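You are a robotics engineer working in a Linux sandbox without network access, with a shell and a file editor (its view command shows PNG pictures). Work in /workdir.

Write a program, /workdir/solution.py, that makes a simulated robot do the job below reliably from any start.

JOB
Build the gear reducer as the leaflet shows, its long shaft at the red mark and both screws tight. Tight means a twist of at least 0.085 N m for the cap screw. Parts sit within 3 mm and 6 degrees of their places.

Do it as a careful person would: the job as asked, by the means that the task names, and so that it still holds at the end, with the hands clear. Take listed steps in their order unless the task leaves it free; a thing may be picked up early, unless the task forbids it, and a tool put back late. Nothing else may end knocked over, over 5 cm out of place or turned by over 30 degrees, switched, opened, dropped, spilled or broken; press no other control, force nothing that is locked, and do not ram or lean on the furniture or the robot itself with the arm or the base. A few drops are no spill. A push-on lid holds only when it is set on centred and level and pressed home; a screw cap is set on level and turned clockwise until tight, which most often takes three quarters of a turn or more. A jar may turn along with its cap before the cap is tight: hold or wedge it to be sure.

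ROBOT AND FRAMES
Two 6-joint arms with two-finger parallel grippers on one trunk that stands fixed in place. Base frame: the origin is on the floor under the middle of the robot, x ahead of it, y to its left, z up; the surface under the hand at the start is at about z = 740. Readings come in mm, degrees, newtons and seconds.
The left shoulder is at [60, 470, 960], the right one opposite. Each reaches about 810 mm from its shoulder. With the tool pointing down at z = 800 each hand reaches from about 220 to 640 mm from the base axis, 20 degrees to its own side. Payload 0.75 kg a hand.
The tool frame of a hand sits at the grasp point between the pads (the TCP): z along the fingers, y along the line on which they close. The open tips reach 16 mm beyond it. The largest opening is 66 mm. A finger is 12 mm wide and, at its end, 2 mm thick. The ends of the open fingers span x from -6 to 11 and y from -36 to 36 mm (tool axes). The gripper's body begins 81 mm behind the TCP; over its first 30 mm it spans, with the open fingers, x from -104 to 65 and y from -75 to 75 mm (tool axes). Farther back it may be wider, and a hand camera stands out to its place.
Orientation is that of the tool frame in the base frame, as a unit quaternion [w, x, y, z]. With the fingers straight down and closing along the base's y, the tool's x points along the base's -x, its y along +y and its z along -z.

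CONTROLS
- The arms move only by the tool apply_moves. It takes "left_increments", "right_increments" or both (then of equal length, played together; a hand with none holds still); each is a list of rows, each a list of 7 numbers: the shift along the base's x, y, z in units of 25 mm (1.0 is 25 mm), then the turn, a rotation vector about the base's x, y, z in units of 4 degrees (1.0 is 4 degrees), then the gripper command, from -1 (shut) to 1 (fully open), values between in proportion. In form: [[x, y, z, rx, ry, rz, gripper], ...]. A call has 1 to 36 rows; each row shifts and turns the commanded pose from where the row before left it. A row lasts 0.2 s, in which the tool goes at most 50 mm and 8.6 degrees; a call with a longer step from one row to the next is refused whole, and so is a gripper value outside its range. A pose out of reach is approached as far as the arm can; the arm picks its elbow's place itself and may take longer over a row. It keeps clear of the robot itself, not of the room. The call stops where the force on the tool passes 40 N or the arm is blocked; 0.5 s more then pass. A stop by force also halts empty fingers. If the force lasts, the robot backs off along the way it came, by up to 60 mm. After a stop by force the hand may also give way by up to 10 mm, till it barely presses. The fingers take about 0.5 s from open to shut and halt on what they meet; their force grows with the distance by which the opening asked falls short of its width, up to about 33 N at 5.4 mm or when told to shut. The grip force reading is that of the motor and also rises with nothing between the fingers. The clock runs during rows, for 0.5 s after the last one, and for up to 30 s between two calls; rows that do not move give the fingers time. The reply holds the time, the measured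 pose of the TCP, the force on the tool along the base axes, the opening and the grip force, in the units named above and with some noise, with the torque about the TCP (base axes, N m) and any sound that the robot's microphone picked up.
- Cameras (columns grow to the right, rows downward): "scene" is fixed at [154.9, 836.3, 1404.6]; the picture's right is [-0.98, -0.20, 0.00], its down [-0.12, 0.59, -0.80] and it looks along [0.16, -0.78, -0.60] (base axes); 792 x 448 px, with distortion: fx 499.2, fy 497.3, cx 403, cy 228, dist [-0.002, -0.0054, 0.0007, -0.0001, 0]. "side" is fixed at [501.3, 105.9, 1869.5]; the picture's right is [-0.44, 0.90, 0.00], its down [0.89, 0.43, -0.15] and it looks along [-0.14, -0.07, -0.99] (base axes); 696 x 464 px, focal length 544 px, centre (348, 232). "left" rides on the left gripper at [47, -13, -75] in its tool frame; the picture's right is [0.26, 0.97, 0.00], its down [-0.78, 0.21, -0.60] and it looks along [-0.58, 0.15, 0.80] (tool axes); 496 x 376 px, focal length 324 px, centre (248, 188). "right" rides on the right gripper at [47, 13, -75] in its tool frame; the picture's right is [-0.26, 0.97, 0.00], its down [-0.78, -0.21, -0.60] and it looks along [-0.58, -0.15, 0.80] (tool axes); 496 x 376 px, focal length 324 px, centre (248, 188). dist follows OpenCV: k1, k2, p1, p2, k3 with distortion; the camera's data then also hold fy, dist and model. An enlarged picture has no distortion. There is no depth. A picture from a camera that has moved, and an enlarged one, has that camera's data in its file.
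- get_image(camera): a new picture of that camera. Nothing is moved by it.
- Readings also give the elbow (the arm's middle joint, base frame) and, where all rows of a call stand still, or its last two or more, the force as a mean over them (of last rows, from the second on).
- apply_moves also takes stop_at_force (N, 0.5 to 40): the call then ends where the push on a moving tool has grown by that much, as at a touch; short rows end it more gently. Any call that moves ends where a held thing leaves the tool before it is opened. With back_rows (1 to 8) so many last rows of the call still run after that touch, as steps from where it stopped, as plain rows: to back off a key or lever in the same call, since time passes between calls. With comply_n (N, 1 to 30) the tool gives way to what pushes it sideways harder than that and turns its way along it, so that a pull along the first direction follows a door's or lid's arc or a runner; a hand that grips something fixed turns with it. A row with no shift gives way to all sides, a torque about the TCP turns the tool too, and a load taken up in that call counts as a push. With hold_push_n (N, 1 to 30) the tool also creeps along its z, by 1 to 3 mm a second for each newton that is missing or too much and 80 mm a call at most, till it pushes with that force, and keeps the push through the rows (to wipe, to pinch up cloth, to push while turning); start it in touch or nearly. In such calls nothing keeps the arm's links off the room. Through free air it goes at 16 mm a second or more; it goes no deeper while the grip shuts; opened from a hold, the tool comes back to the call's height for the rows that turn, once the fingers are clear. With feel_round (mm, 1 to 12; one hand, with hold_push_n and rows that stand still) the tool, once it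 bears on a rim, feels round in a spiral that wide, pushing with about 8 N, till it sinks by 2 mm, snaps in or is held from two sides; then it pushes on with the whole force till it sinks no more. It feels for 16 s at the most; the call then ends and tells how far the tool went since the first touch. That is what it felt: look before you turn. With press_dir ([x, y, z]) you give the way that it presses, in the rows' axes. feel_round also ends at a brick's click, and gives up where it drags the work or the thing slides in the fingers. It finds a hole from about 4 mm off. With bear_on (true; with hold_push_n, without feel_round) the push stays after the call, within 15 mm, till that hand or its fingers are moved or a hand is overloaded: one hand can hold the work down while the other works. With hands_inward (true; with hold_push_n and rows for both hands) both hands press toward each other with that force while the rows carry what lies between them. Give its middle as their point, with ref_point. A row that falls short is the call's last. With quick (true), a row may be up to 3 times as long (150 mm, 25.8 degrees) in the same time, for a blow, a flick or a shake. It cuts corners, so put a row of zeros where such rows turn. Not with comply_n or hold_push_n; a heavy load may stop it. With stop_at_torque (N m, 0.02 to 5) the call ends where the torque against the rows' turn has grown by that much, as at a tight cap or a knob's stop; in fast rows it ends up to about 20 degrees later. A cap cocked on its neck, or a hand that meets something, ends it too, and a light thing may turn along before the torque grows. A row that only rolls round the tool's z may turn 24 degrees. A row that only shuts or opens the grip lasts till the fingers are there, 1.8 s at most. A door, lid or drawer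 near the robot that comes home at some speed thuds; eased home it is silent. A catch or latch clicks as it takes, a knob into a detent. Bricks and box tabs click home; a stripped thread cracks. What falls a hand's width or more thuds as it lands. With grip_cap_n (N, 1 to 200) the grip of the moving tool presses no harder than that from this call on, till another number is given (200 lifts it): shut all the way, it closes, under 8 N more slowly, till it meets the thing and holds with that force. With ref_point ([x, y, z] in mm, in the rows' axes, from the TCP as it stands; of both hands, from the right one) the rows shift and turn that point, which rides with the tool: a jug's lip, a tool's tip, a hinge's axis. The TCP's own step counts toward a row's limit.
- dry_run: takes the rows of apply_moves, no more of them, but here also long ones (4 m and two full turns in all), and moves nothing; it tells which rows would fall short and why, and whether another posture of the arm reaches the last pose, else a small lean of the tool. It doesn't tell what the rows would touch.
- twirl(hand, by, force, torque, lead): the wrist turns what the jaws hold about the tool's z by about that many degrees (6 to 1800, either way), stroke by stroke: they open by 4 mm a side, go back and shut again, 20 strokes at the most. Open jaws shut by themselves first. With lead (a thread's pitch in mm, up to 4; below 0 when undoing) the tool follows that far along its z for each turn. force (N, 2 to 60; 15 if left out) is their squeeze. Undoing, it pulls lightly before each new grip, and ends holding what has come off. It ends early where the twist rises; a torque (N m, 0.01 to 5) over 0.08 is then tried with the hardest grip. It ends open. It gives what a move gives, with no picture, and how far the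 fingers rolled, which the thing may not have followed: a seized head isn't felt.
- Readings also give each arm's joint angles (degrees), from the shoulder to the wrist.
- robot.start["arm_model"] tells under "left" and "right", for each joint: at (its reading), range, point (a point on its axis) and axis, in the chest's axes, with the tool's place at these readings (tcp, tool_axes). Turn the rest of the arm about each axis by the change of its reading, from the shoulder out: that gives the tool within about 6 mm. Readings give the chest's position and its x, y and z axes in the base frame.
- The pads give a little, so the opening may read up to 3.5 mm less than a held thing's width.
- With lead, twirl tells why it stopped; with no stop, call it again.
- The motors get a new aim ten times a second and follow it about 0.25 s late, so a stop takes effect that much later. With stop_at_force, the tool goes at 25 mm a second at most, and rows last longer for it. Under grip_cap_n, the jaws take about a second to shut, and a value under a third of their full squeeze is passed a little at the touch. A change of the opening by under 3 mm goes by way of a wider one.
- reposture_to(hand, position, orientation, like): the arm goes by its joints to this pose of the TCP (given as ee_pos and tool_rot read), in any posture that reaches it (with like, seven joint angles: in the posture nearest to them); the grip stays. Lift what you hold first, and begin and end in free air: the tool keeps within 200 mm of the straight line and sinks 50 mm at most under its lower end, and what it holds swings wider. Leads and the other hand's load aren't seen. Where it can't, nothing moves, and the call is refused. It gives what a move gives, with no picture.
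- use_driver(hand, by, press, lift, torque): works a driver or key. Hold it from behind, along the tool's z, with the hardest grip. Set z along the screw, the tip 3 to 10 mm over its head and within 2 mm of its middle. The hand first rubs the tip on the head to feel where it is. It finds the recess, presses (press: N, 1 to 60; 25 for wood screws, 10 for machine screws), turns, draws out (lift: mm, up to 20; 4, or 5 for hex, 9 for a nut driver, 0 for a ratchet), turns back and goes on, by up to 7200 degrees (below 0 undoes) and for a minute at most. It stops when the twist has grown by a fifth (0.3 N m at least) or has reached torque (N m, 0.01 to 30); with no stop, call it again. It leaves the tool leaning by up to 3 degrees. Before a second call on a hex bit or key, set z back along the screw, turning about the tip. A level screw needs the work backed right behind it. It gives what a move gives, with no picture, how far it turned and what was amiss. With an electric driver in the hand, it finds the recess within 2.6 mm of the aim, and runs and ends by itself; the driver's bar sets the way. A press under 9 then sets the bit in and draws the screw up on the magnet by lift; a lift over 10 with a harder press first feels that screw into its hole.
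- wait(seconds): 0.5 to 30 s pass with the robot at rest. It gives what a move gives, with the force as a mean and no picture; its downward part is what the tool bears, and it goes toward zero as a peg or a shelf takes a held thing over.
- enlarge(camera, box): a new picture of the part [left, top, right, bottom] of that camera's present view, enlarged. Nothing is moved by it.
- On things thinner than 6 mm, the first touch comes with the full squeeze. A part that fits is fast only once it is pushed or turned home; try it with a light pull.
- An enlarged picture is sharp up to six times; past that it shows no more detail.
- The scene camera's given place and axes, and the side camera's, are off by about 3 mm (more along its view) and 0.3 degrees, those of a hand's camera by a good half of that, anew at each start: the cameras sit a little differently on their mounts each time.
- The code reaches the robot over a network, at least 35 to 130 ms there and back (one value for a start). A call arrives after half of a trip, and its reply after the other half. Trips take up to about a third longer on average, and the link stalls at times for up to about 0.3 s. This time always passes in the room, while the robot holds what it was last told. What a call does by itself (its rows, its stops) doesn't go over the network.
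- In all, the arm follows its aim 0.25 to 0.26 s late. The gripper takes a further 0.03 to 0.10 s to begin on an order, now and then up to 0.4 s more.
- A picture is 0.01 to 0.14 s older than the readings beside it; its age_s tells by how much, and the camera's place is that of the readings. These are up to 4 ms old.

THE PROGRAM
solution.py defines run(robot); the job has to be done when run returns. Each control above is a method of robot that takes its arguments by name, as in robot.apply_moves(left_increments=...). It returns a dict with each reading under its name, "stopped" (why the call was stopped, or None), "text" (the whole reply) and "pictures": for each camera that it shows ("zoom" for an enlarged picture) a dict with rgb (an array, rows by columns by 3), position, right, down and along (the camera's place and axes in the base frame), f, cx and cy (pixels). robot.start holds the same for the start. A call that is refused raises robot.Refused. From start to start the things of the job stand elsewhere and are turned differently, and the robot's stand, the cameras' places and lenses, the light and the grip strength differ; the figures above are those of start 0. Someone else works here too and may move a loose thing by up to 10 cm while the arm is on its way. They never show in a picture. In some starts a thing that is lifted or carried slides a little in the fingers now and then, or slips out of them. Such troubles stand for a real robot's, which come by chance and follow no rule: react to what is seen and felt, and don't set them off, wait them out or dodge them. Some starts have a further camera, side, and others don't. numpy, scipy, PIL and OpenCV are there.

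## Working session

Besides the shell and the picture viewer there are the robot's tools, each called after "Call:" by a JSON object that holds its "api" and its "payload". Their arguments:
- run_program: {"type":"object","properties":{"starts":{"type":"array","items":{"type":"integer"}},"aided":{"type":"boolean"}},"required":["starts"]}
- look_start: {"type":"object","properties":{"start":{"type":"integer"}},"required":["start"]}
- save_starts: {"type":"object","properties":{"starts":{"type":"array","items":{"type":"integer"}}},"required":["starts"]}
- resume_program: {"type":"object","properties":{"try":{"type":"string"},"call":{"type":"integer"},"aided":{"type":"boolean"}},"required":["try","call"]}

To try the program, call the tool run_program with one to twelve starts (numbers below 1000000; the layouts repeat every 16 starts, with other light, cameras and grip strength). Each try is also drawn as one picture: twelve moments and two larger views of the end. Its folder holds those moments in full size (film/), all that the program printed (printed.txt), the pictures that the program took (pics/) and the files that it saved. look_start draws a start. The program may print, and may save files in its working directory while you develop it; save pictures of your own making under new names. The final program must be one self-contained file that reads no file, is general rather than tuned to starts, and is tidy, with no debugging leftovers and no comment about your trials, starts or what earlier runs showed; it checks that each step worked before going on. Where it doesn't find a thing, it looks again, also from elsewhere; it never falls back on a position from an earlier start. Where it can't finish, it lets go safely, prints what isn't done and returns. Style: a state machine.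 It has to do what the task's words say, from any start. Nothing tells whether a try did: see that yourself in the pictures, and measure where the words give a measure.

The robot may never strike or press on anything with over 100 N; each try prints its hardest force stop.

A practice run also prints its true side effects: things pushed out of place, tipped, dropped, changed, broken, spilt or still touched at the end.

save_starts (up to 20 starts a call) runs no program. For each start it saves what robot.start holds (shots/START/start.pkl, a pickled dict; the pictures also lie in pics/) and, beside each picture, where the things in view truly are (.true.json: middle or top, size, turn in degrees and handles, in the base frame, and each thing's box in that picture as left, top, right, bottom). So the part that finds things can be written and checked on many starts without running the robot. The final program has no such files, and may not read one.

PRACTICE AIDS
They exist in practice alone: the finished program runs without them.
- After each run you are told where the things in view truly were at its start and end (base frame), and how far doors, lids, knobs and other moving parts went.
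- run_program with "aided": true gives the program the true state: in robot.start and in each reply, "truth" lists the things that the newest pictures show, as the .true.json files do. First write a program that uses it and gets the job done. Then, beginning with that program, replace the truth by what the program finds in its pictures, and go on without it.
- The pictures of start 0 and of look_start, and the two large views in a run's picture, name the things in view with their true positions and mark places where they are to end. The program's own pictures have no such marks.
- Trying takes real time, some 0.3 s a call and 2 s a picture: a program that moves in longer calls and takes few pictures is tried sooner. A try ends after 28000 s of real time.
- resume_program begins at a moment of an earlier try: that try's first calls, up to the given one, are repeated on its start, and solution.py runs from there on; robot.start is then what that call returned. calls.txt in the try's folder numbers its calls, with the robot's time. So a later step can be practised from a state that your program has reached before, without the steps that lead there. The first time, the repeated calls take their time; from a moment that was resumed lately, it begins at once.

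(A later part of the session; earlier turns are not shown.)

```bash
cd /workdir; cat src/40*.py src/50*.py
```

```text
# ---------------------------------------------------------------- the shapes of the things
# Each shape stands on its origin with z up.

def lying(angle, height):
    return pose(rot(1, angle), (0, 0, height))


class Shape:
    name = ""
    period = 0.0     # the turn after which it looks the same; 0 if it is round
    grain = 1.2      # about half the distance between its edges
    height = 0.0
    radius = 0.0     # of its footprint
    solids = ()
    width = 0.0      # between the fingers
    pinch = 0.0      # the height at which it is gripped
    grips = 10       # the steps, in degrees, in which the hand may be turned round it
    fits = 10        # and those in which it may be turned in its place
    mouths = ()      # where other things go into it or over it
    on_shaft = False  # whether it goes over a shaft, which it might pull out when it is lifted again
    bore = None      # a model that tells its turn, where its own edges leave that open
    paint = None     # the colour by which it is first noticed,
    patch = (0, 0)   # the least and the most area of that colour,
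    spot = (0, 0, 0)  # the middle of that area,
    span = 8.0       # and how far off that middle may seem to be
    stands = np.eye(4)  # its usual pose on the table,
    lies = None         # and that of a rod that has fallen over

    def bodies(self):
        return [(np.eye(4), solid) for solid in self.solids]

    def lasting_edges(self, eye):
        """The edges that stay where they are once it is seated, even as shafts turn and lean."""
        return self.edges(eye)

    def turns(self, T):
        """The turns about the vertical at which to try it, resting like T, when nothing is known of its turn."""
        period, radius = (self.period, self.radius) if tilt_of(T) < 45 else (360, max(self.radius, self.height / 2))
        count = int(period / np.degrees(1.8 * self.grain / radius)) + 1
        return (np.arange(count) - count // 2) * period / count


class Base(Shape):
    """The red mark lies at -x."""
    name, period, grain, height, radius = "base", 360.0, 2.5, 92.0, 144.0
    paint, patch, spot, span = "red", (300, 1300), (-116, -32, 15), 12.0
    plate, seats, posts = 14.5, (-60.0, 0.0, 60.0), (-118.0, 118.0)
    solids = [block(-135, 135, -50, 50, 0, 14.5)] + [cylinder(8, 15, 92, x) for x in posts]
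    mouths = [(x, 0, 18) for x in seats] + [(x, 0, 92) for x in posts]

    def edges(self, eye):
        pockets = [contour(eye, rectangle(x - 24.7, x + 24.7, -29.75, 29.75), 15, 18, LIGHTER, 6, True) for x in self.seats]
        tops = [circle(r, 92, change, 12, x) for x in self.posts for r, change in ((2.7, LIGHTER), (7.85, DARKER))]
        return np.vstack(pockets + tops + [contour(eye, rectangle(-95.4, 95.4, -36.85, 36.85), 15, 18, LIGHTER, 6),
                                           contour(eye, rectangle(-131.1, -101.1, -46, -18), 15.2, 15.2, OFF_RED, 5)])


class Housing(Shape):
    period, radius, pinch, fits, patch, spot = 180.0, 35.0, 12.5, 180, (1200, 4800), (0, 0, 8)
    corners = rectangle(-26.7, 26.7, -21.7, 21.7)  # of the flange, which are rounded

    def __init__(self, paint, change, height, boss):
        self.name, self.paint, self.change, self.height, self.boss = paint + " housing", paint, change, height, boss
        self.width, self.mouths = 2 * boss, [(0, 0, height)]
        self.solids = [prism(rounded(29, 24, 7.7), 0, 4.4), cylinder(boss, 4.4, height)]

    def edges(self, eye):
        return np.vstack([contour(eye, rounded(29, 24, 7.7), 0, 4.4, self.change, 3.5),
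                          circle(14.58, self.height, ANY), circle(self.boss - 0.82, self.height, ANY)])


class Bearing(Shape):
    name, grain, height, radius, width, pinch = "bearing", 0.8, 12.0, 13.0, 26.0, 9.5
    paint, patch, spot, span = "red", (60, 480), (0, 0, 12), 6.0
    solids, mouths = [cylinder(13, 0, 12)], [(0, 0, 12)]

    def edges(self, eye):
        return np.vstack([circle(10.85, 12, OFF_RED), circle(7.2, 12, -OFF_RED, 24), circle(12.65, 12, DARKER),
                          circle(5.6, 12, LIGHTER, 20)])


class Shaft(Shape):
    """A round foot, a collar, a hexagon and a round end; the long one has a thinner hexagon on top of that."""
    period, grain, radius, width, pinch, grips = 60.0, 0.8, 8.0, 11.6, 53.0, 60
    paint, patch, spot, span = "odd", (300, 2200), (0, 0, 42), 18.0
    lies, thickness, mouths = lying(92, 8.6), 11.5, [(0, 0, 80)]

    def __init__(self, name, collar, height, change):
        self.name, self.collar, self.height, self.change = name + " shaft", collar, height, change
        self.end = 80.5 if height > 81 else 78.6  # of the round part, below its chamfer
        self.solids = [cylinder(4.8, 2.4, 16), cylinder(8, 16.4, collar), prism(hexagon(11.6), collar, 65), cylinder(4.8, 65, self.end)]
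        if height > 81:
            self.solids.append(prism(hexagon(7.2), self.end, height - 2.2))

    def edges(self, eye):
        change, collar, top = self.change, self.collar, self.height - 2.2
        edges = [near_side(eye, circle(4.8, 2.4, change, 16)), flanks(eye, 4.8, 2.4, 16, change, 3),
                 cylinder_outline(eye, 8, 16.4, collar - 0.4, change, 20),
                 near_side(eye, contour(eye, hexagon(11.6), collar, collar, ANY, 2.5)),
                 hexagon_flanks(eye, 11.6, collar, 65, change, 6), contour(eye, hexagon(11.6), 65, 65, ANY, 1.5),
                 near_side(eye, circle(4.8, 67, ANY, 16)), flanks(eye, 4.8, 67, self.end, change, 3), circle(4.8, self.end, ANY, 20)]
        if collar > 20:
            edges += [flanks(eye, 8, 16.4, collar, change, 4), near_side(eye, circle(8, collar - 0.4, ANY, 20))]
        if top > 81:
            edges += [hexagon_flanks(eye, 7.2, 81, top, change, 4), contour(eye, hexagon(7.2), top, top, ANY, 1.5),
                      near_side(eye, contour(eye, hexagon(7.2), 81, 81, ANY, 1.5))]
        return np.vstack(edges)

    def lasting_edges(self, eye):
        return np.zeros((0, 12))


class Bore(Shape):
    """The hexagonal hole in a gear's hub."""
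    period, grain, radius = 60.0, 0.8, 7.0

    def edges(self, eye):
        return contour(eye, hexagon(12.3), Gear.height, Gear.height, LIGHTER, 1.0)


class Gear(Shape):
    grain, height, disc, hub, width, pinch, fits, bore = 0.9, 22.0, 10.0, 14.0, 28.0, 16.5, 60, Bore()
    on_shaft = True

    def __init__(self, name, teeth, paint, patch):
        self.name, self.period, self.radius = name + " gear", 360 / teeth, teeth + 2.0
        self.paint, self.patch, self.spot, self.span = paint, patch, (0, 0, 10), teeth / 3
        tooth = [(-2.5, -2.0), (0, -1.4), (2, -0.55), (2, 0.55), (0, 1.4), (-2.5, 2.0)]
        self.outline = np.array([(teeth + out) * unit(k * self.period + np.degrees(side / teeth))
                                 for k in range(teeth) for out, side in tooth])
        self.solids = [cylinder(teeth + 2.3, 0, self.disc), cylinder(self.hub, self.disc, self.height)]

    def edges(self, eye):
        teeth = contour(eye, self.outline, self.disc, self.disc, ANY, 99)
        return np.vstack([teeth[np.isin(np.arange(len(teeth)) % 6, (1, 2, 3))], self.lasting_edges(eye)])

    def lasting_edges(self, eye):
        return circle(self.hub - 0.6, self.height, ANY, 40)


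class Bar(Shape):
    name, period, grain, height, radius, width, pinch = "bridge bar", 180.0, 2.0, 10.0, 131.0, 28.0, 3.5
    paint, patch, spot, span = "yellow", (50, 300), (0, 0, 10), 7.0
    grips, fits, on_shaft = 180, 180, True
    stands, mouths = shift(z=11), [(x, 0, 10) for x in Base.posts]
    solids = [block(-130, 130, -14, 14, 0, 10)]

    def edges(self, eye):
        return np.vstack([contour(eye, rectangle(-130, 130, -14, 14), 10, 10, ANY, 6)]
                         + [circle(7, 10, OFF_YELLOW, 16, x) for x in Base.seats]
                         + [circle(3.3, 10, ANY, 10, x) for x in Base.posts])

    def lasting_edges(self, eye):
        return np.zeros((0, 12))


class Screw(Shape):
    name, grain, radius, shank, height, width, pinch = "screw", 0.8, 5.0, 36.0, 42.0, 9.7, 39.0
    paint, patch, spot = "odd", (100, 650), (0, 0, 24)
    lies, thickness = lying(86.8, 2.8), 6.5
    solids = [cylinder(2.9, 0.5, shank), cylinder(4.8, shank, height)]

    def edges(self, eye):
        return np.vstack([cylinder_outline(eye, 4.83, self.shank + 0.2, self.height - 0.5, LIGHTER, 24),
                          flanks(eye, 4.83, self.shank, self.height - 0.5, LIGHTER, 3), circle(3.3, self.height, LIGHTER, 16),
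                          cylinder_outline(eye, 2.9, 2.0, self.shank, LIGHTER, 12), flanks(eye, 2.9, 2, self.shank, LIGHTER, 10)])


class Wheel(Shape):
    name, height, radius, width, pinch, on_shaft = "hand wheel", 22.0, 21.0, 42.0, 14.5, True
    paint, patch, spot = "green", (800, 2800), (0, 0, 17)
    solids = [cylinder(9, 0, 10), cylinder(21, 10, 22)]

    def edges(self, eye):
        return np.vstack([cylinder_outline(eye, 20.9, 10.2, 20.3, OFF_GREEN, 48), circle(18.8, 22, ANY, 24)])


class Rack(Shape):
    """The wooden stand of the shafts."""
    name, period, grain, height, radius = "rack", 360.0, 3.0, 22.0, 128.0
    paint, patch, spot, span = "yellow", (9000, 32000), (0, -30, 14), 36.0
    solids = ([block(-90, 90, -25, 25, 0, 22), block(-90, 90, -92, -25, 0, 6)]
              + [cylinder(radius, 6, top, x, -66) for x in Base.seats for radius, top in ((8, 10), (4.5, 22))])

    def edges(self, eye):
        return np.vstack([contour(eye, rectangle(-90, 90, -25, 25), 22, 22, ANY, 8),
                          contour(eye, rectangle(-90, 90, -92, -25), 6, 6, ANY, 8)])


class ToolBlock(Shape):
    """The metal stand of the screws, with the screwdriver in it."""
    name, period, grain, height, radius = "tool block", 360.0, 2.5, 130.0, 110.0
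    paint, patch, spot, span = "orange", (500, 5500), (43, 0, 95), 18.0
    solids = [block(-65, 65, -29, 29, 0, 30), cylinder(18, 30, 132, 43)]

    def edges(self, eye):
        outline = rectangle(-65, 65, -29, 29)
        return np.vstack([contour(eye, outline, 30, 30, ANY, 6), contour(eye, outline, 0, 30, ANY, 12)]
                         + [contour(eye, polygon(4.9, 12) + [x, 0], 40, 46, LIGHTER) for x in (-43, -9)])


class Sticks(Shape):
    """What the bridge bar lies on at first."""
    name, height, radius = "sticks", 12.0, 100.0
    solids = [block(x - 6, x + 6, -32, 32, 0, 12) for x in (-88, 88)]


class Assembly(Base):
    """The base with the things that sit on it; their poses count from the base."""
    grain = 1.5

    def __init__(self):
        self.things = []

    def bodies(self):
        return super().bodies() + [body for thing in self.things for body in thing.bodies()]

    def edges(self, eye):
        seated = [moved(thing.pose, thing.shape.lasting_edges(carry(inv(thing.pose), [eye])[0])) for thing in self.things]
        return np.vstack([super().edges(eye)] + seated + [flanks(eye, 8, 30, 88, ANY, 8, x) for x in self.posts])

    def mouth(self, along, level):
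        """The mouth at that place that is nearest to the level, and the thing that it belongs to (None for the base)."""
        mouths = [(np.array(point, float), None) for point in self.mouths]
        mouths += [(carry(thing.pose, [point])[0], thing) for thing in self.things for point in thing.shape.mouths]
        return min(mouths, key=lambda mouth: abs(mouth[0][2] - level) + 1000 * (abs(mouth[0][0] - along) > 15))

    def partner(self, step):
        """The gear with which that of the step has to mesh, or None."""
        return next((thing for thing in self.things if step.shape is LARGE_GEAR and thing.shape is SMALL_GEAR
                     and abs(thing.pose[2, 3] - step.place[2, 3]) < 9), None)


class Thing:
    def __init__(self, shape, T):
        self.shape, self.pose = shape, T

    def bodies(self):
        return [(self.pose @ T, solid) for T, solid in self.shape.bodies()]


BASE, BEARING, BAR, SCREW, WHEEL = Base(), Bearing(), Bar(), Screw(), Wheel()
RACK, TOOL_BLOCK, STICKS = Rack(), ToolBlock(), Sticks()
BLUE_HOUSING, GREEN_HOUSING = Housing("blue", OFF_BLUE, 22.75, 18.6), Housing("green", OFF_GREEN, 19.65, 20.5)
LONG_SHAFT, SHORT_SHAFT = Shaft("long", 19.0, 98.0, ANY), Shaft("short", 19.0, 81.0, LIGHTER)
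STEPPED_SHAFT = Shaft("stepped", 41.0, 81.0, OFF_YELLOW)
SMALL_GEAR, LARGE_GEAR = Gear("small", 20, "red", (700, 2800)), Gear("large", 40, "yellow", (3000, 8500))
COMES_WITH = {  # what is found along with a shape, and where
    RACK: [(shape, upright([x, 0, 6], 30)) for shape, x in zip((STEPPED_SHAFT, LONG_SHAFT, SHORT_SHAFT), Base.seats)],
    TOOL_BLOCK: [(SCREW, shift(x, 0, 4)) for x in (-43, -9)],
    BAR: [(STICKS, shift(z=-12))]}


# ---------------------------------------------------------------- the hand, in the tool frame

PINCH = np.array([3.0, 0.0, 14.0])  # where the fingers, which lean inward, meet a thing
FINGER = np.array([  # z, x from, x to, and inner and outer face counted from the tip's inner face
    [16, -2, 8, 0, 1.5], [0, -8, 13, 1, 7], [-20, -15, 19, 3, 15], [-35, -21, 25, 4, 23], [-50, -26, 32, 5.5, 27],
    [-72, -18, 22, 6, 27]])
PALM = np.array([(-18, 23, -75, 75, -104, -72), (43, 67, -25, 25, -93, -69), (-104, -35, -23, 23, -125, -81),
                 (-36, 36, -24, 24, -200, -100)])  # boxes: the rail, the camera, the drive and the wrist
FINGER_SOLIDS = [Solid([[x, side * y, z] for z, *row in FINGER for x in row[:2] for y in row[2:]]) for side in (-1, 1)]


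class Fingers(Shape):
    """The outline of the open fingers as the hand's own camera sees it."""
    period, grain = 360.0, 2.0

    def edges(self, eye):
        left = np.vstack([segment([7, 32.77, 16], [-1.47, 32.77, 16], [0, -1, 1], LIGHTER, 8),
                          segment([-1.47, 32.77, 16], [-14.21, 36.24, -20], [-1, 0, 0], LIGHTER, 12),
                          segment([8.06, 35.66, 16], [13.49, 46.28, -10], [1, 0, 0], LIGHTER, 12)])
        return np.vstack([left, left * ([1, -1, 1] * 3 + [1, 1, 1])])


def finger_bodies(tool, opening):
    return [(tool @ shift(y=side * opening / 2), solid) for side, solid in zip((-1, 1), FINGER_SOLIDS)]


def box_points(x0, x1, y0, y1, z0, z1, step):
    axes = [np.linspace(a, b, int(np.ceil((b - a) / step)) + 1) for a, b in ((x0, x1), (y0, y1), (z0, z1))]
    points = np.stack(np.meshgrid(*axes), -1).reshape(-1, 3)
    return points[((points == [x0, y0, z0]) | (points == [x1, y1, z1])).any(1)]


@lru_cache(16)
def hand_points(opening, tips=True):
    """Points spread over the hand's surface."""
    points = [box_points(*box, 15) for box in PALM]
    points = [box[box[:, 2] >= box[:, 2].max() - 70] for box in points]
    for z in np.arange(16 if tips else 8, -72, -8):
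        x0, x1, inner, outer = (np.interp(-z, -FINGER[:, 0], column) for column in FINGER.T[1:])
        ring = box_points(x0, x1, inner + opening / 2, outer + opening / 2, z, z, 12)
        points += [ring, ring * [1, -1, 1]]
    return np.vstack(points)


# ---------------------------------------------------------------- what is known of the bench, and moving over it

DOWN = np.diag([-1.0, 1.0, -1.0])
TABLE = 740.0  # about; the calibration finds it
PLATFORM = (180.0, 830.0)  # the front and the top of the robot's own stand
LOOSELY = (6, 6, 90, 60, 60, 40)  # how far a fit may turn (degrees) and shift (mm) from its guess
ERROR_SPREAD = np.array([1.5] * 3 + [2.5] * 3 + [0.2] * 3 + [1.5] * 3 + [0.5, 0.5, 0.1, 5, 5, 2])  # of Arm.errors


def hand_pose(point, heading, pitch, lean=0.0):
    """The tool with its pinch at the point, its camera looking toward heading and its fingers pitched that way."""
    R = rot(2, heading) @ rot(0, lean) @ rot(1, -np.asarray(pitch)) @ DOWN
    pinch = PINCH + np.clip(np.asarray(pitch)[..., None] / 10, -3.5, 3.5) * [1, 0, 0]  # toward the pads' lower corner
    return pose(R, point - (R @ pinch[..., None])[..., 0])


def surroundings(thing, margin):
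    """Points round a thing, for an enlarged picture of it."""
    corners = np.vstack([carry(T, solid.corners) for T, solid in thing.bodies()])
    return np.vstack([corners + step for step in np.c_[margin * unit([0, 90, 180, 270]), np.zeros(4)]])


class Bench:
    def __init__(self, robot):
        self.robot = robot
        self.arms = [Arm(robot, "left"), Arm(robot, "right")]
        self.table = TABLE
        self.reducer = Thing(Assembly(), np.eye(4))
        self.things = []  # all that is known to stand on the table, the reducer included
        self.area = np.zeros((0, 2))  # points that are known to lie on the table
        self.fingers = {}
        self.mishaps = []  # tool poses at which something has gone wrong

    def bodies(self, without=None):
        return [body for thing in self.things if thing is not without for body in thing.bodies()]

    def all_of(self, shape):
        return [thing for thing in self.things if thing.shape is shape]

    def support(self, point, without=None):
        """The level of what lies under the point."""
        tops = [carry(T, solid.corners)[:, 2].max() for T, solid in self.bodies(without)
                if solid.hides(carry(inv(T), [[*point[:2], self.table]]), carry(inv(T), [[*point[:2], 2000]])[0], 0)[0]]
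        return max([self.table] + [top for top in tops if top < point[2] + 12])

    # ---- looking

    def view_from(self, arm, tool, picture=None):
        """What the arm's camera shows with the tool there; without a picture, only its geometry is of use."""
        view = View(picture or self.robot.start["pictures"][arm.side], tool @ arm.lens(), finger_bodies(tool, arm.opening()))
        view.tool = tool
        return view

    def look(self, arm, points=None):
        """A picture from the arm's camera, enlarged round the points if there are any."""
        if points is None:
            picture = self.robot.get_image(camera=arm.side)["pictures"][arm.side]
        else:
            whole = self.view_from(arm, arm.tool())
            pixels = np.clip(whole.pixels(points), 0, whole.size)
            half = whole.size * np.clip(((pixels.max(0) - pixels.min(0)) / whole.size).max(), 1 / 6, 1) / 2
            middle = np.clip((pixels.max(0) + pixels.min(0)) / 2, half, whole.size - half)
            box = np.r_[middle - half, middle + half].round(1).tolist()
            picture = self.robot.enlarge(camera=arm.side, box=box)["pictures"]["zoom"]
        snapshot(self, arm)  #dev
        return self.view_from(arm, arm.at(arm.inverse(camera_pose(picture) @ inv(arm.mount))), picture)

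    def measure_fingers(self, arm, picture):
        """Measures, in a whole picture, where the camera sits with respect to the open fingers."""
        match = fit(View(picture, arm.mount), Fingers(), np.eye(4), (0.15, 0.15, 0.15, 2, 2, 2), 4)
        if match.quality > 0.8:
            self.fingers[arm] = inv(arm.mount) @ match.pose, match.weights([0.1] * 3 + [0.15] * 3)
            arm.errors[6:12] = to_twist(inv(arm.mount) @ inv(match.pose) @ arm.mount)

    def calibrate(self, sightings):
        """Finds the joints' zeros, the cameras' seats, the table's height and the base's pose; gives what is left over.

        A sighting is the arm's number, its joint readings, the base's pose in the camera's frame and the weights of that."""
        sides, joints, seen, weights = (np.array(column) for column in zip(*sightings))

        def places(x):
            found = np.zeros_like(seen)
            for k, arm in enumerate(self.arms):
                arm.errors, own = x[18 * k:18 * k + 18], sides == k
                found[own] = arm.at(joints[own]) @ arm.lens() @ seen[own]
            return found

        def misses(x):
            bases = weights @ to_twist(inv(upright(x[36:39], x[39])) @ places(x))[..., None]
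            seats = [weight @ to_twist(arm.lens() @ fingers) for arm, (fingers, weight) in self.fingers.items()]
            return np.r_[x[:36] / np.tile(ERROR_SPREAD, 2), (x[38] - TABLE) / 2, np.ravel(seats), bases.ravel()]

        x = np.concatenate([arm.errors for arm in self.arms])
        first = places(x)[0]
        x = least_squares(misses, np.r_[x, first[:2, 3], self.table, yaw_of(first)], loss="soft_l1", f_scale=2.0, ftol=1e-4).x
        self.table, self.reducer.pose = x[38], upright(x[36:39], x[39])
        return np.sqrt(np.mean(misses(x)[37:] ** 2))

    # ---- moving

    def clearance(self, tools, points, limit=40.0, without=None):
        """For each tool pose, how near the points (tool frame) and the palm come to the table or to a thing."""
        world = carry(tools, points).reshape(-1, 3)
        nearest = np.minimum(np.minimum(world[:, 2] - self.table, limit), (world[:, ::2] - PLATFORM).max(1))
        for thing in self.things if len(world) else []:
            corners = surroundings(thing, limit)
            around = within(world, corners.min(0), corners.max(0) + limit)
            for T, solid in thing.bodies() if len(around) and thing is not without else []:
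                corners = carry(T, solid.corners)
                near = around[within(world[around], corners.min(0) - limit, corners.max(0) + limit)]
                nearest[near] = np.minimum(nearest[near], solid.depth(carry(inv(T), world[near])))
        spines = np.vstack([[0, 0, 0]] + [carry(T, solid.spine) for T, solid in self.bodies(without)])
        spines = carry(inv(tools), spines)[:, :, None]
        palm = np.maximum(PALM[:, ::2] - spines, spines - PALM[:, 1::2]).max(-1).min((1, 2)) - 6
        return np.minimum(nearest.reshape(len(tools), len(points)).min(-1), palm)

    def moving_points(self, arm):
        points = hand_points(max(arm.opening(), arm.grip))
        if arm.load:
            points = np.vstack([points] + [carry(arm.in_hand, solid.corners * [k, 1, 1])
                                           for solid in arm.load.solids for k in np.linspace(0, 1, 8)])
        return points

    def travel(self, arm, goal):
        """Takes the tool to the goal, in an arch as high as it takes to pass over the things."""
        start, end = arm.joints(arm.tool()), arm.joints(goal)
        share = np.linspace(0, 1, 25)[:, None]
        level = arm.at(start + (end - start) * share)
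        points = self.moving_points(arm)
        ends = self.clearance(level[[0, -1]], points)
        along = np.r_[0, np.cumsum(norm(np.diff(level[:, :3, 3], axis=0), axis=1))]
        wanted = np.minimum(25, np.minimum(ends[0] - 1 + along / 3, ends[1] - 1 + (along[-1] - along) / 3))
        options = []
        for top in self.table + np.arange(0, 300, 25):
            tools = level.copy()
            tools[:, 2, 3] = np.maximum(tools[:, 2, 3], top)
            path = arm.joints(tools)
            path[:, 2] = np.maximum(path[:, 2], min(start[2], end[2], 24))
            spare = (self.clearance(arm.at(path), points, 26) - wanted).min()
            options.append((min(spare, 0), -top, path))
            if spare >= 0:
                break
        path = max(options, key=lambda option: option[:2])[2]
        rise, fall = (np.linspace(a, b, 5) for a, b in ((start, path[0]), (path[-1], end)))
        if max(o[0] for o in options) < -2: say("   tight travel", arm.side, goal[:3, 3], max(o[:2] for o in options))  #dev
        if arm.follow(np.vstack([rise[1:], path[1:], fall[1:]]), 25.0 if arm.load else 35.0):
            raise Setback("the %s hand was stopped on its way" % arm.side)

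    def park(self, arm):
        """Takes the arm out to its own side, high over the table."""
        goal = hand_pose(np.r_[arm.shoulder[0] + 300, arm.shoulder[1] * 1.1, self.table + 240], 0, 0)
        if norm(arm.tool()[:3, 3] - goal[:3, 3]) > 40:
            self.travel(arm, goal)

    def make_way_for(self, arm):
        for other in self.arms:
            if other is not arm:
                self.park(other)

    def viewpoints(self, arm, point, distances, pitches, turns, leans=(0,), room=30.0):
        """The tool poses, of those asked for, from which the camera sees the point over the fingers and the hand is free."""
        distance, pitch, turn, lean = grid(distances, pitches, turns, leans)
        tools = hand_pose(np.zeros(3), arm.bearing(point) + turn, pitch, lean)
        sight = arm.mount[:3, 3] + (arm.mount[:3, :3] @ [0, -0.25, 0.97]) * distance[:, None]
        tools[:, :3, 3] = point - (tools[:, :3, :3] @ sight[..., None])[..., 0]
        tools = tools[arm.ease(tools) > 5]
        return tools[self.clearance(tools, self.moving_points(arm), room + 1) > room]
```

```bash
cd /workdir; cat src/55*.py
```

```text
# ---------------------------------------------------------------- finding things

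STANDING = (1, 1, 90, 20, 20, 4)
LYING = (8, 8, 8, 10, 10, 10)
NOTICED = (BEARING, BLUE_HOUSING, GREEN_HOUSING, SMALL_GEAR, LARGE_GEAR, WHEEL)  # even where they aren't looked for


def is_upright(T):
    return tilt_of(T) < 45


def middle_of(thing):
    return carry(thing.pose, [[0, 0, thing.shape.height / 2]])[0]


def either_way(thing):
    """Its pose and, if it is lying, that pose rolled a little and with the ends swapped."""
    if is_upright(thing.pose):
        return thing.pose
    return about(middle_of(thing), spin(np.array([0, 0, 180, 180]))) @ thing.pose @ spin(np.array([0, 30, 0, 30]))


def oriented(view, shape, T):
    """Of the poses that look like T by the shape's own edges, the one whose bore is turned as in the picture."""
    if shape.bore:
        match = fit(view, shape.bore, T @ spin(shape.bore.turns(T)), (0.1, 0.1, 90, 1, 1, 0.1), 1, pivot=shape.height)
        turns = np.arange(-90, 90, shape.period)
        if match.quality > 0.6:
            return T @ spin(turns[np.abs(wrap(turns - yaw_of(inv(T) @ match.pose), shape.bore.period)).argmin()])
    return T


def identify(bench, arm, view, point, options):
    """The thing that shows at the point, or None; an option is a shape, a pose in which it may rest and turns to try."""
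    confirmed = []
    for shape, rest, turns in options:
        spot = carry(rest, [shape.spot])[0]
        level = bench.support(point + [0, 0, 12]) if rest is shape.lies else bench.table
        guesses = upright(view.on_level(view.pixels([point])[0], level + spot[2]), turns) @ pose(p=-spot) @ rest
        spread, pivot = (LYING, shape.spot[2]) if rest is shape.lies else (STANDING if bench.things else LOOSELY, 0.0)
        rough = fit(view, shape, guesses, spread, shape.span, pivot=pivot)
        if rough.quality > 0.4 and rough.share > 0.35:
            close = bench.look(arm, surroundings(Thing(shape, rough.pose), 12))
            match = fit(close, shape, either_way(Thing(shape, rough.pose)), spread, 6, pivot=pivot)
            match = fit(close, shape, match.pose, spread, pivot=pivot)
            say("  identify", shape.name, rough.quality, rough.share, match.quality, match.share, match.pose[:3, 3], yaw_of(match.pose), tilt_of(match.pose), show(shape.name, close, (shape, match.pose, ())))  #dev
            if match.quality > 0.6 and match.share > (0.7 if shape is BAR else 0.5):
                confirmed.append((match.count, Thing(shape, oriented(close, shape, match.pose))))
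    return max(confirmed, key=lambda entry: entry[0])[1] if confirmed else None


def set_on_support(bench, thing, eye):
    """Moves a thing that was just seen along the line of sight, till it rests on what lies under it."""
    T = thing.pose
    if is_upright(T):
        level = bench.support(T[:3, 3], thing)
        if thing.shape is BAR and T[2, 3] > level + 6:
            level += STICKS.height
        thing.pose = upright(eye + (T[:3, 3] - eye) * (level - eye[2]) / (T[2, 3] - eye[2]), yaw_of(T))


def register(bench, thing, wanted):
    """Enters a thing that was found: as a new one if one is missing, else as a known one that has been moved."""
    def distance(other):
        return norm(middle_of(other) - middle_of(thing))

    twin = min(bench.all_of(thing.shape), key=distance, default=None)
    if twin and distance(twin) < (15 if thing.shape in wanted else 125):
        twin.pose = thing.pose
    elif thing.shape is BASE:
        bench.reducer.pose = thing.pose
        bench.things.append(bench.reducer)
    elif thing.shape in wanted:
        bench.things.append(thing)
        if not len(bench.area):
            bench.things += [Thing(shape, thing.pose @ T) for shape, T in COMES_WITH.get(thing.shape, [])]


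def notice(bench, arm, missing):
    """Takes a picture and enters what it shows and isn't known yet; missing tells which shapes are looked for."""
    view = bench.look(arm)
    view.screens += arm.held().bodies() if arm.load else []
    show("search", view)  #dev
    seated = [Thing(thing.shape, bench.reducer.pose @ thing.pose) for thing in bench.reducer.shape.things]

    def is_new(point, things):
        reached = point[0] > 100 and min(norm(point[:2] - other.shoulder[:2]) for other in bench.arms) < 800
        known = [body for thing in things for body in thing.bodies()]
        return reached and unhidden(point[None], view.T[:3, 3], view.screens + known, 1.0)[0]

    def enter(point, options):
        thing = identify(bench, arm, view, point, options)
        if thing:
            set_on_support(bench, thing, view.T[:3, 3])
            register(bench, thing, missing())

    for area, paint, pixel in sorted(view.patches(bench.table + 12), key=lambda patch: -patch[0]):
        point = view.on_level(pixel, bench.table)
        shapes = [shape for shape in dict.fromkeys([*missing(), *(NOTICED if bench.things else ())])
                  if shape.paint == paint and shape.patch[0] < area < shape.patch[1]]
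        if shapes and is_new(point, [thing for thing in bench.things + seated
                                     if thing is not bench.reducer and paint in (thing.shape.paint, "odd")]):
            enter(point, [(shape, shape.stands, shape.turns(shape.stands)) for shape in shapes])
    for shape in missing():
        if shape.lies is not None:
            rods = (rod for rod in view.rods(bench.table + 10, shape.thickness, shape.height)
                    if is_new(view.on_level(view.pixels([rod[0]])[0], bench.table + 25), bench.things))
            for point, direction in islice(rods, 6):
                if shape in missing():
                    enter(point, [(shape, shape.lies, direction + np.array([-5, 0, 5, 175, 180, 185]))])


def search(bench, missing, near=None, looks=24):
    """Looks over the table from one place after another, first near the point, till nothing is missing."""
    cells = np.column_stack(grid(np.arange(190, 740, 30), np.arange(-630, 631, 30), [bench.table + 10]))
    interest = np.ones(len(cells)) if near is None else 0.003 + np.exp(-norm(cells[:, :2] - near[:2], axis=1) / 70)
    options = []
    for arm in bench.arms:
        bearing, reach, pitch, turn = grid(np.arange(-72, 13, 12), (290, 390, 480), (-20, 0), (-30, 0, 30))
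        bearing = bearing * np.sign(arm.shoulder[1])
        points = np.c_[arm.shoulder[:2] + reach[:, None] * unit(bearing), np.full(len(reach), bench.table + 250)]
        tools = hand_pose(points, bearing + turn, pitch)
        for tool in tools[arm.ease(tools) > 3]:
            view = bench.view_from(arm, tool)
            seen = view.inside(view.pixels(cells), 35) & (norm(cells - view.T[:3, 3], axis=1) < 480)
            seen[seen] = unhidden(cells[seen], view.T[:3, 3], finger_bodies(tool, MAX_OPENING), 7)
            options.append((arm, tool, seen))

    def gain(option):
        other, goal, covered = option
        return interest[covered].sum() / (1 + norm(goal[:3, 3] - other.tool()[:3, 3]) / 600 + 0.6 * (other is not arm))

    for _ in range(looks):
        if not missing():
            return
        arm, tool, seen = options.pop(int(np.argmax([gain(option) for option in options])))
        arm.grip = MAX_OPENING
        bench.make_way_for(arm)
        bench.travel(arm, tool)
        notice(bench, arm, missing)
        interest[seen] *= 0.15


def sight_loose(bench, arm, thing):
    """Measures the pose of a loose thing near where it is taken to be; tells whether it is there."""
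    shape, old = thing.shape, thing.pose
    view, others = bench.look(arm, surroundings(thing, 14)), bench.bodies(thing)
    turns = shape.turns(old)
    turned = about(middle_of(thing), spin(turns[(np.abs(turns) < 9.1) | (np.ptp(turns) < 60)]))
    guesses, pivot = turned[:, None] @ either_way(thing), 0.0 if is_upright(old) else shape.pinch
    for spread in ((1, 1, 90, 20, 20, 0.7), (3, 3, 90, 20, 20, 4)) if is_upright(old) else (LYING,):
        match = fit(view, shape, fit(view, shape, guesses, spread, 14, others, pivot).pose, spread, 0, others, pivot)
        if match.quality > 0.7:
            break
    T = match.pose
    level = min((old[2, 3], bench.support(T[:3, 3], thing)), key=lambda z: abs(z - T[2, 3]))
    if match.quality > 0.45 and abs(level - T[2, 3]) < 5 and tilt_of(T) < 6:
        eye = view.T[:3, 3]
        T = upright(eye + (T[:3, 3] - eye) * (level - eye[2]) / (T[2, 3] - eye[2]), yaw_of(T))
        match = fit(view, shape, T, (0.3, 0.3, 90, 20, 20, 1), 0, others, shape.pinch)
        T = upright([*carry(match.pose, [[0, 0, shape.pinch]])[0, :2], level], yaw_of(oriented(view, shape, match.pose)))
    say("  inspect", shape.name, match.quality, match.count, to_twist(inv(old) @ match.pose), yaw_of(T), show(shape.name, view, (shape, match.pose, others)), truth_near(bench, thing))  #dev
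    if match.quality < 0.48 or match.count < 14:
        return False
    thing.pose = T
    return True


def inspect(bench, arm, thing):
    """Measures a loose thing under the hand, if need be from elsewhere; takes it off the list if it isn't there."""
    if not any(sight_loose(bench, arm, thing) for _ in chain([None], other_views(bench, arm, middle_of(thing), 1))):
        bench.things.remove(thing)
        raise Lost(thing.shape, thing.pose[:3, 3], "isn't where it was")


def sight_load(bench, arm):
    """Measures how the load sits in the fingers, where it may have slid or swivelled; tells whether that worked."""
    shape = arm.load
    slides = shift(z=-np.arange(0, shape.height - shape.pinch + 1, 5.0))
    view = bench.look(arm, np.vstack([surroundings(Thing(shape, arm.held().pose @ T), 6) for T in slides[[0, -1]]]))
    others, spread = bench.bodies(), (3, 3, 3, 2, 2, 2)

    def best(poses):
        rough = fit(view, shape, view.tool @ poses, spread, 3, others, shape.pinch)
        return fit(view, shape, rough.pose, spread, 0, others, shape.pinch)

    match = best(arm.in_hand)
    if match.quality < 0.7:
        swivels = about(PINCH, pose(rot(1, np.arange(-24, 25, 8.0))))
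        other = best(swivels[:, None] @ arm.in_hand @ slides)
        match = other if other.quality > match.quality + 0.12 and other.count > match.count else match
    say("  held", match.quality, match.count, to_twist(inv(view.tool @ arm.in_hand @ shift(z=shape.pinch)) @ match.pose @ shift(z=shape.pinch)), arm.opening(), show("held", view, (shape, match.pose, others)))  #dev
    if match.quality > 0.5 and match.count > 15:
        arm.in_hand = inv(view.tool) @ match.pose
        return True
    return False


def sight_base(bench, arm, point, wide=False):
    """Measures the reducer's pose in a picture of the part round the point; tells whether enough of it showed."""
    reducer, old = bench.reducer, bench.reducer.pose
    view = bench.look(arm, None if wide else point + box_points(-70, 70, -70, 70, -30, 0, 140))
    others = (Thing(arm.load, view.tool @ arm.in_hand).bodies() if arm.load else []) + bench.bodies(reducer)
    guess, spread = shift(z=bench.table - old[2, 3]) @ old, (0.3, 0.3, 1.5 if wide else 0.6, 4, 4, 1.2)
    match = fit(view, reducer.shape, guess, spread, 5, others)
    for span, turns in ((25, np.arange(-8, 9, 2)), (110, np.arange(-30, 31, 3))):
        if wide and match.quality < 0.6:
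            rough = fit(view, reducer.shape, guess @ spin(turns), (0.3, 0.3, 9, 90, 90, 1), span, others)
            other = fit(view, reducer.shape, rough.pose, spread, 5, others)
            match = other if other.count > max(match.count, 60) else match
    say("  base", match.quality, match.count, to_twist(inv(old) @ match.pose), show("base", view, (reducer.shape, match.pose, others)))  #dev
    if match.quality > 0.5 and match.count > (18 if match.quality > 0.7 else 45):
        here, turned = carry(inv(old), [point]), spin(yaw_of(match.pose))
        reducer.pose = pose(p=(carry(match.pose, here) - carry(turned, here))[0]) @ turned
        return True
    return False


def other_views(bench, arm, point, count):
    """Takes the arm to one place after another from which its camera sees the point."""
    for distance, turn in ((260, -35), (260, 35), (340, 0), (220, 0))[:count]:
        tools = bench.viewpoints(arm, point, (distance, distance + 40), (0, 15, 30), turn + np.array([-15, 0, 15]))
        if len(tools):
            bench.travel(arm, tools[arm.ease(tools).argmax()])
            yield


def find_reducer(bench, arm):
    """Looks for the reducer from other places, with the other hand where this one is full; gives the arm that saw it."""
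    middle = bench.reducer.pose[:3, 3] + [0, 0, 40]
    for looker in sorted(bench.arms, key=lambda other: (other.load is not None, other is not arm)):
        bench.make_way_for(looker)
        if not looker.load:
            looker.grip = MAX_OPENING
        if any(sight_base(bench, looker, middle, wide=True) for _ in other_views(bench, looker, middle, 4)):
            return looker
    raise Setback("the base isn't where it was")


def sight_seated(bench, arm, step, thing):
    """Measures the pose of a thing that was let go in its place; gives its turn and shift from there, or None."""
    reducer, shape = bench.reducer, thing.shape
    place = step.place @ spin(yaw_of(inv(reducer.pose @ step.place) @ thing.pose))
    expected = Thing(shape, reducer.pose @ place)
    view, others = bench.look(arm, surroundings(expected, 40)), bench.bodies()
    frame = fit(view, reducer.shape, reducer.pose, (0.3, 0.3, 1, 3, 3, 1), 3, expected.bodies() + bench.bodies(reducer))
    P = (frame.pose if frame.quality > 0.5 and frame.count > 30 else reducer.pose) @ place
    turned = P @ spin(shape.turns(P) if shape.period < 180 else np.zeros(1))

    def best(heights, spread):
        rough = fit(view, shape, turned[:, None] @ shift(z=heights), spread, 2, others, shape.pinch)
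        return fit(view, shape, rough.pose, spread, 0, others, shape.pinch)

    match = seated = best([0.0], (1, 1, 5, 1.5, 1.5, 1))
    free = best(np.arange(0, step.entry + 3, 4.0), (4, 4, 5, 2, 2, 4))
    if free.quality > seated.quality + 0.1 and free.count > seated.count:
        match = free
    miss = to_twist(inv(P) @ match.pose)
    say("  seated", frame.quality, frame.count, "|", seated.quality, seated.count, to_twist(inv(P) @ seated.pose), "|", free.quality, free.count, to_twist(inv(P) @ free.pose), show("check", view, (shape, match.pose, others), (reducer.shape, frame.pose, expected.bodies())), truth_near(bench, thing))  #dev
    if match.quality < 0.5 or match.count < 14:
        return None
    thing.pose = expected.pose @ inv(P) @ match.pose
    return miss


def check_seated(bench, arm, step, thing):
    """Whether a thing that was let go sits in its place; where the first picture leaves a doubt, more are taken."""
    place = bench.reducer.pose @ step.place
    views, doubts = other_views(bench, arm, place[:3, 3] + [0, 0, thing.shape.height], 3), 0
    for _ in chain([None], views):
        miss = sight_seated(bench, arm, step, thing)
        if miss is None:
            continue
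        if abs(miss[5]) < step.slop and norm(miss[3:5]) < 3.5 and norm(miss[:2]) < 3.5:
            top = carry(thing.pose, [[0, 0, thing.shape.height]])[0]
            thing.pose = upright([*top[:2], place[2, 3]], yaw_of(thing.pose))
            return True
        doubts += 1
        if doubts > 1:
            break
    return False


def sight_part(bench, arm, thing):
    """Measures anew a thing in the reducer, which may have turned, leant over or, being a screw, sunk."""
    reducer, shape = bench.reducer, thing.shape
    guess = Thing(shape, reducer.pose @ thing.pose)
    points = surroundings(guess, 8)
    points[:, 2] = np.maximum(points[:, 2], points[:, 2].max() - 30)
    view = bench.look(arm, points)
    others = [(reducer.pose @ T, solid) for other in [Thing(BASE, np.eye(4))] + reducer.shape.things
              if other is not thing for T, solid in other.bodies()] + (arm.held().bodies() if arm.load else [])
    heights = np.array([-2.0, 0.0, 2.0]) if shape is SCREW else np.zeros(1)
    guesses = guess.pose @ spin(shape.turns(guess.pose) if shape.period < 180 else np.zeros(1))[:, None] @ shift(z=heights)
    spread = (0.5, 0.5, 5, 2, 2, 0.5 + heights[-1])
    match = fit(view, shape, guesses, spread, 3, others, shape.height)
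    match = fit(view, shape, match.pose, spread, 0, others, shape.height)
    T = inv(reducer.pose) @ match.pose
    say("   part", shape.name, match.quality, match.count, carry(T, [[0, 0, shape.height]])[0], yaw_of(T), "was", thing.pose[:2, 3], yaw_of(thing.pose), show("part", view, (shape, match.pose, others)))  #dev
    quality, count = (0.7, 25) if isinstance(shape, Shaft) else (0.55, 14)
    if match.quality > quality and match.count > count:
        level = max(T[2, 3], SCREW_SEAT - 1) if shape is SCREW else thing.pose[2, 3]
        thing.pose = upright([*carry(T, [[0, 0, shape.height]])[0, :2], level], yaw_of(T))
```

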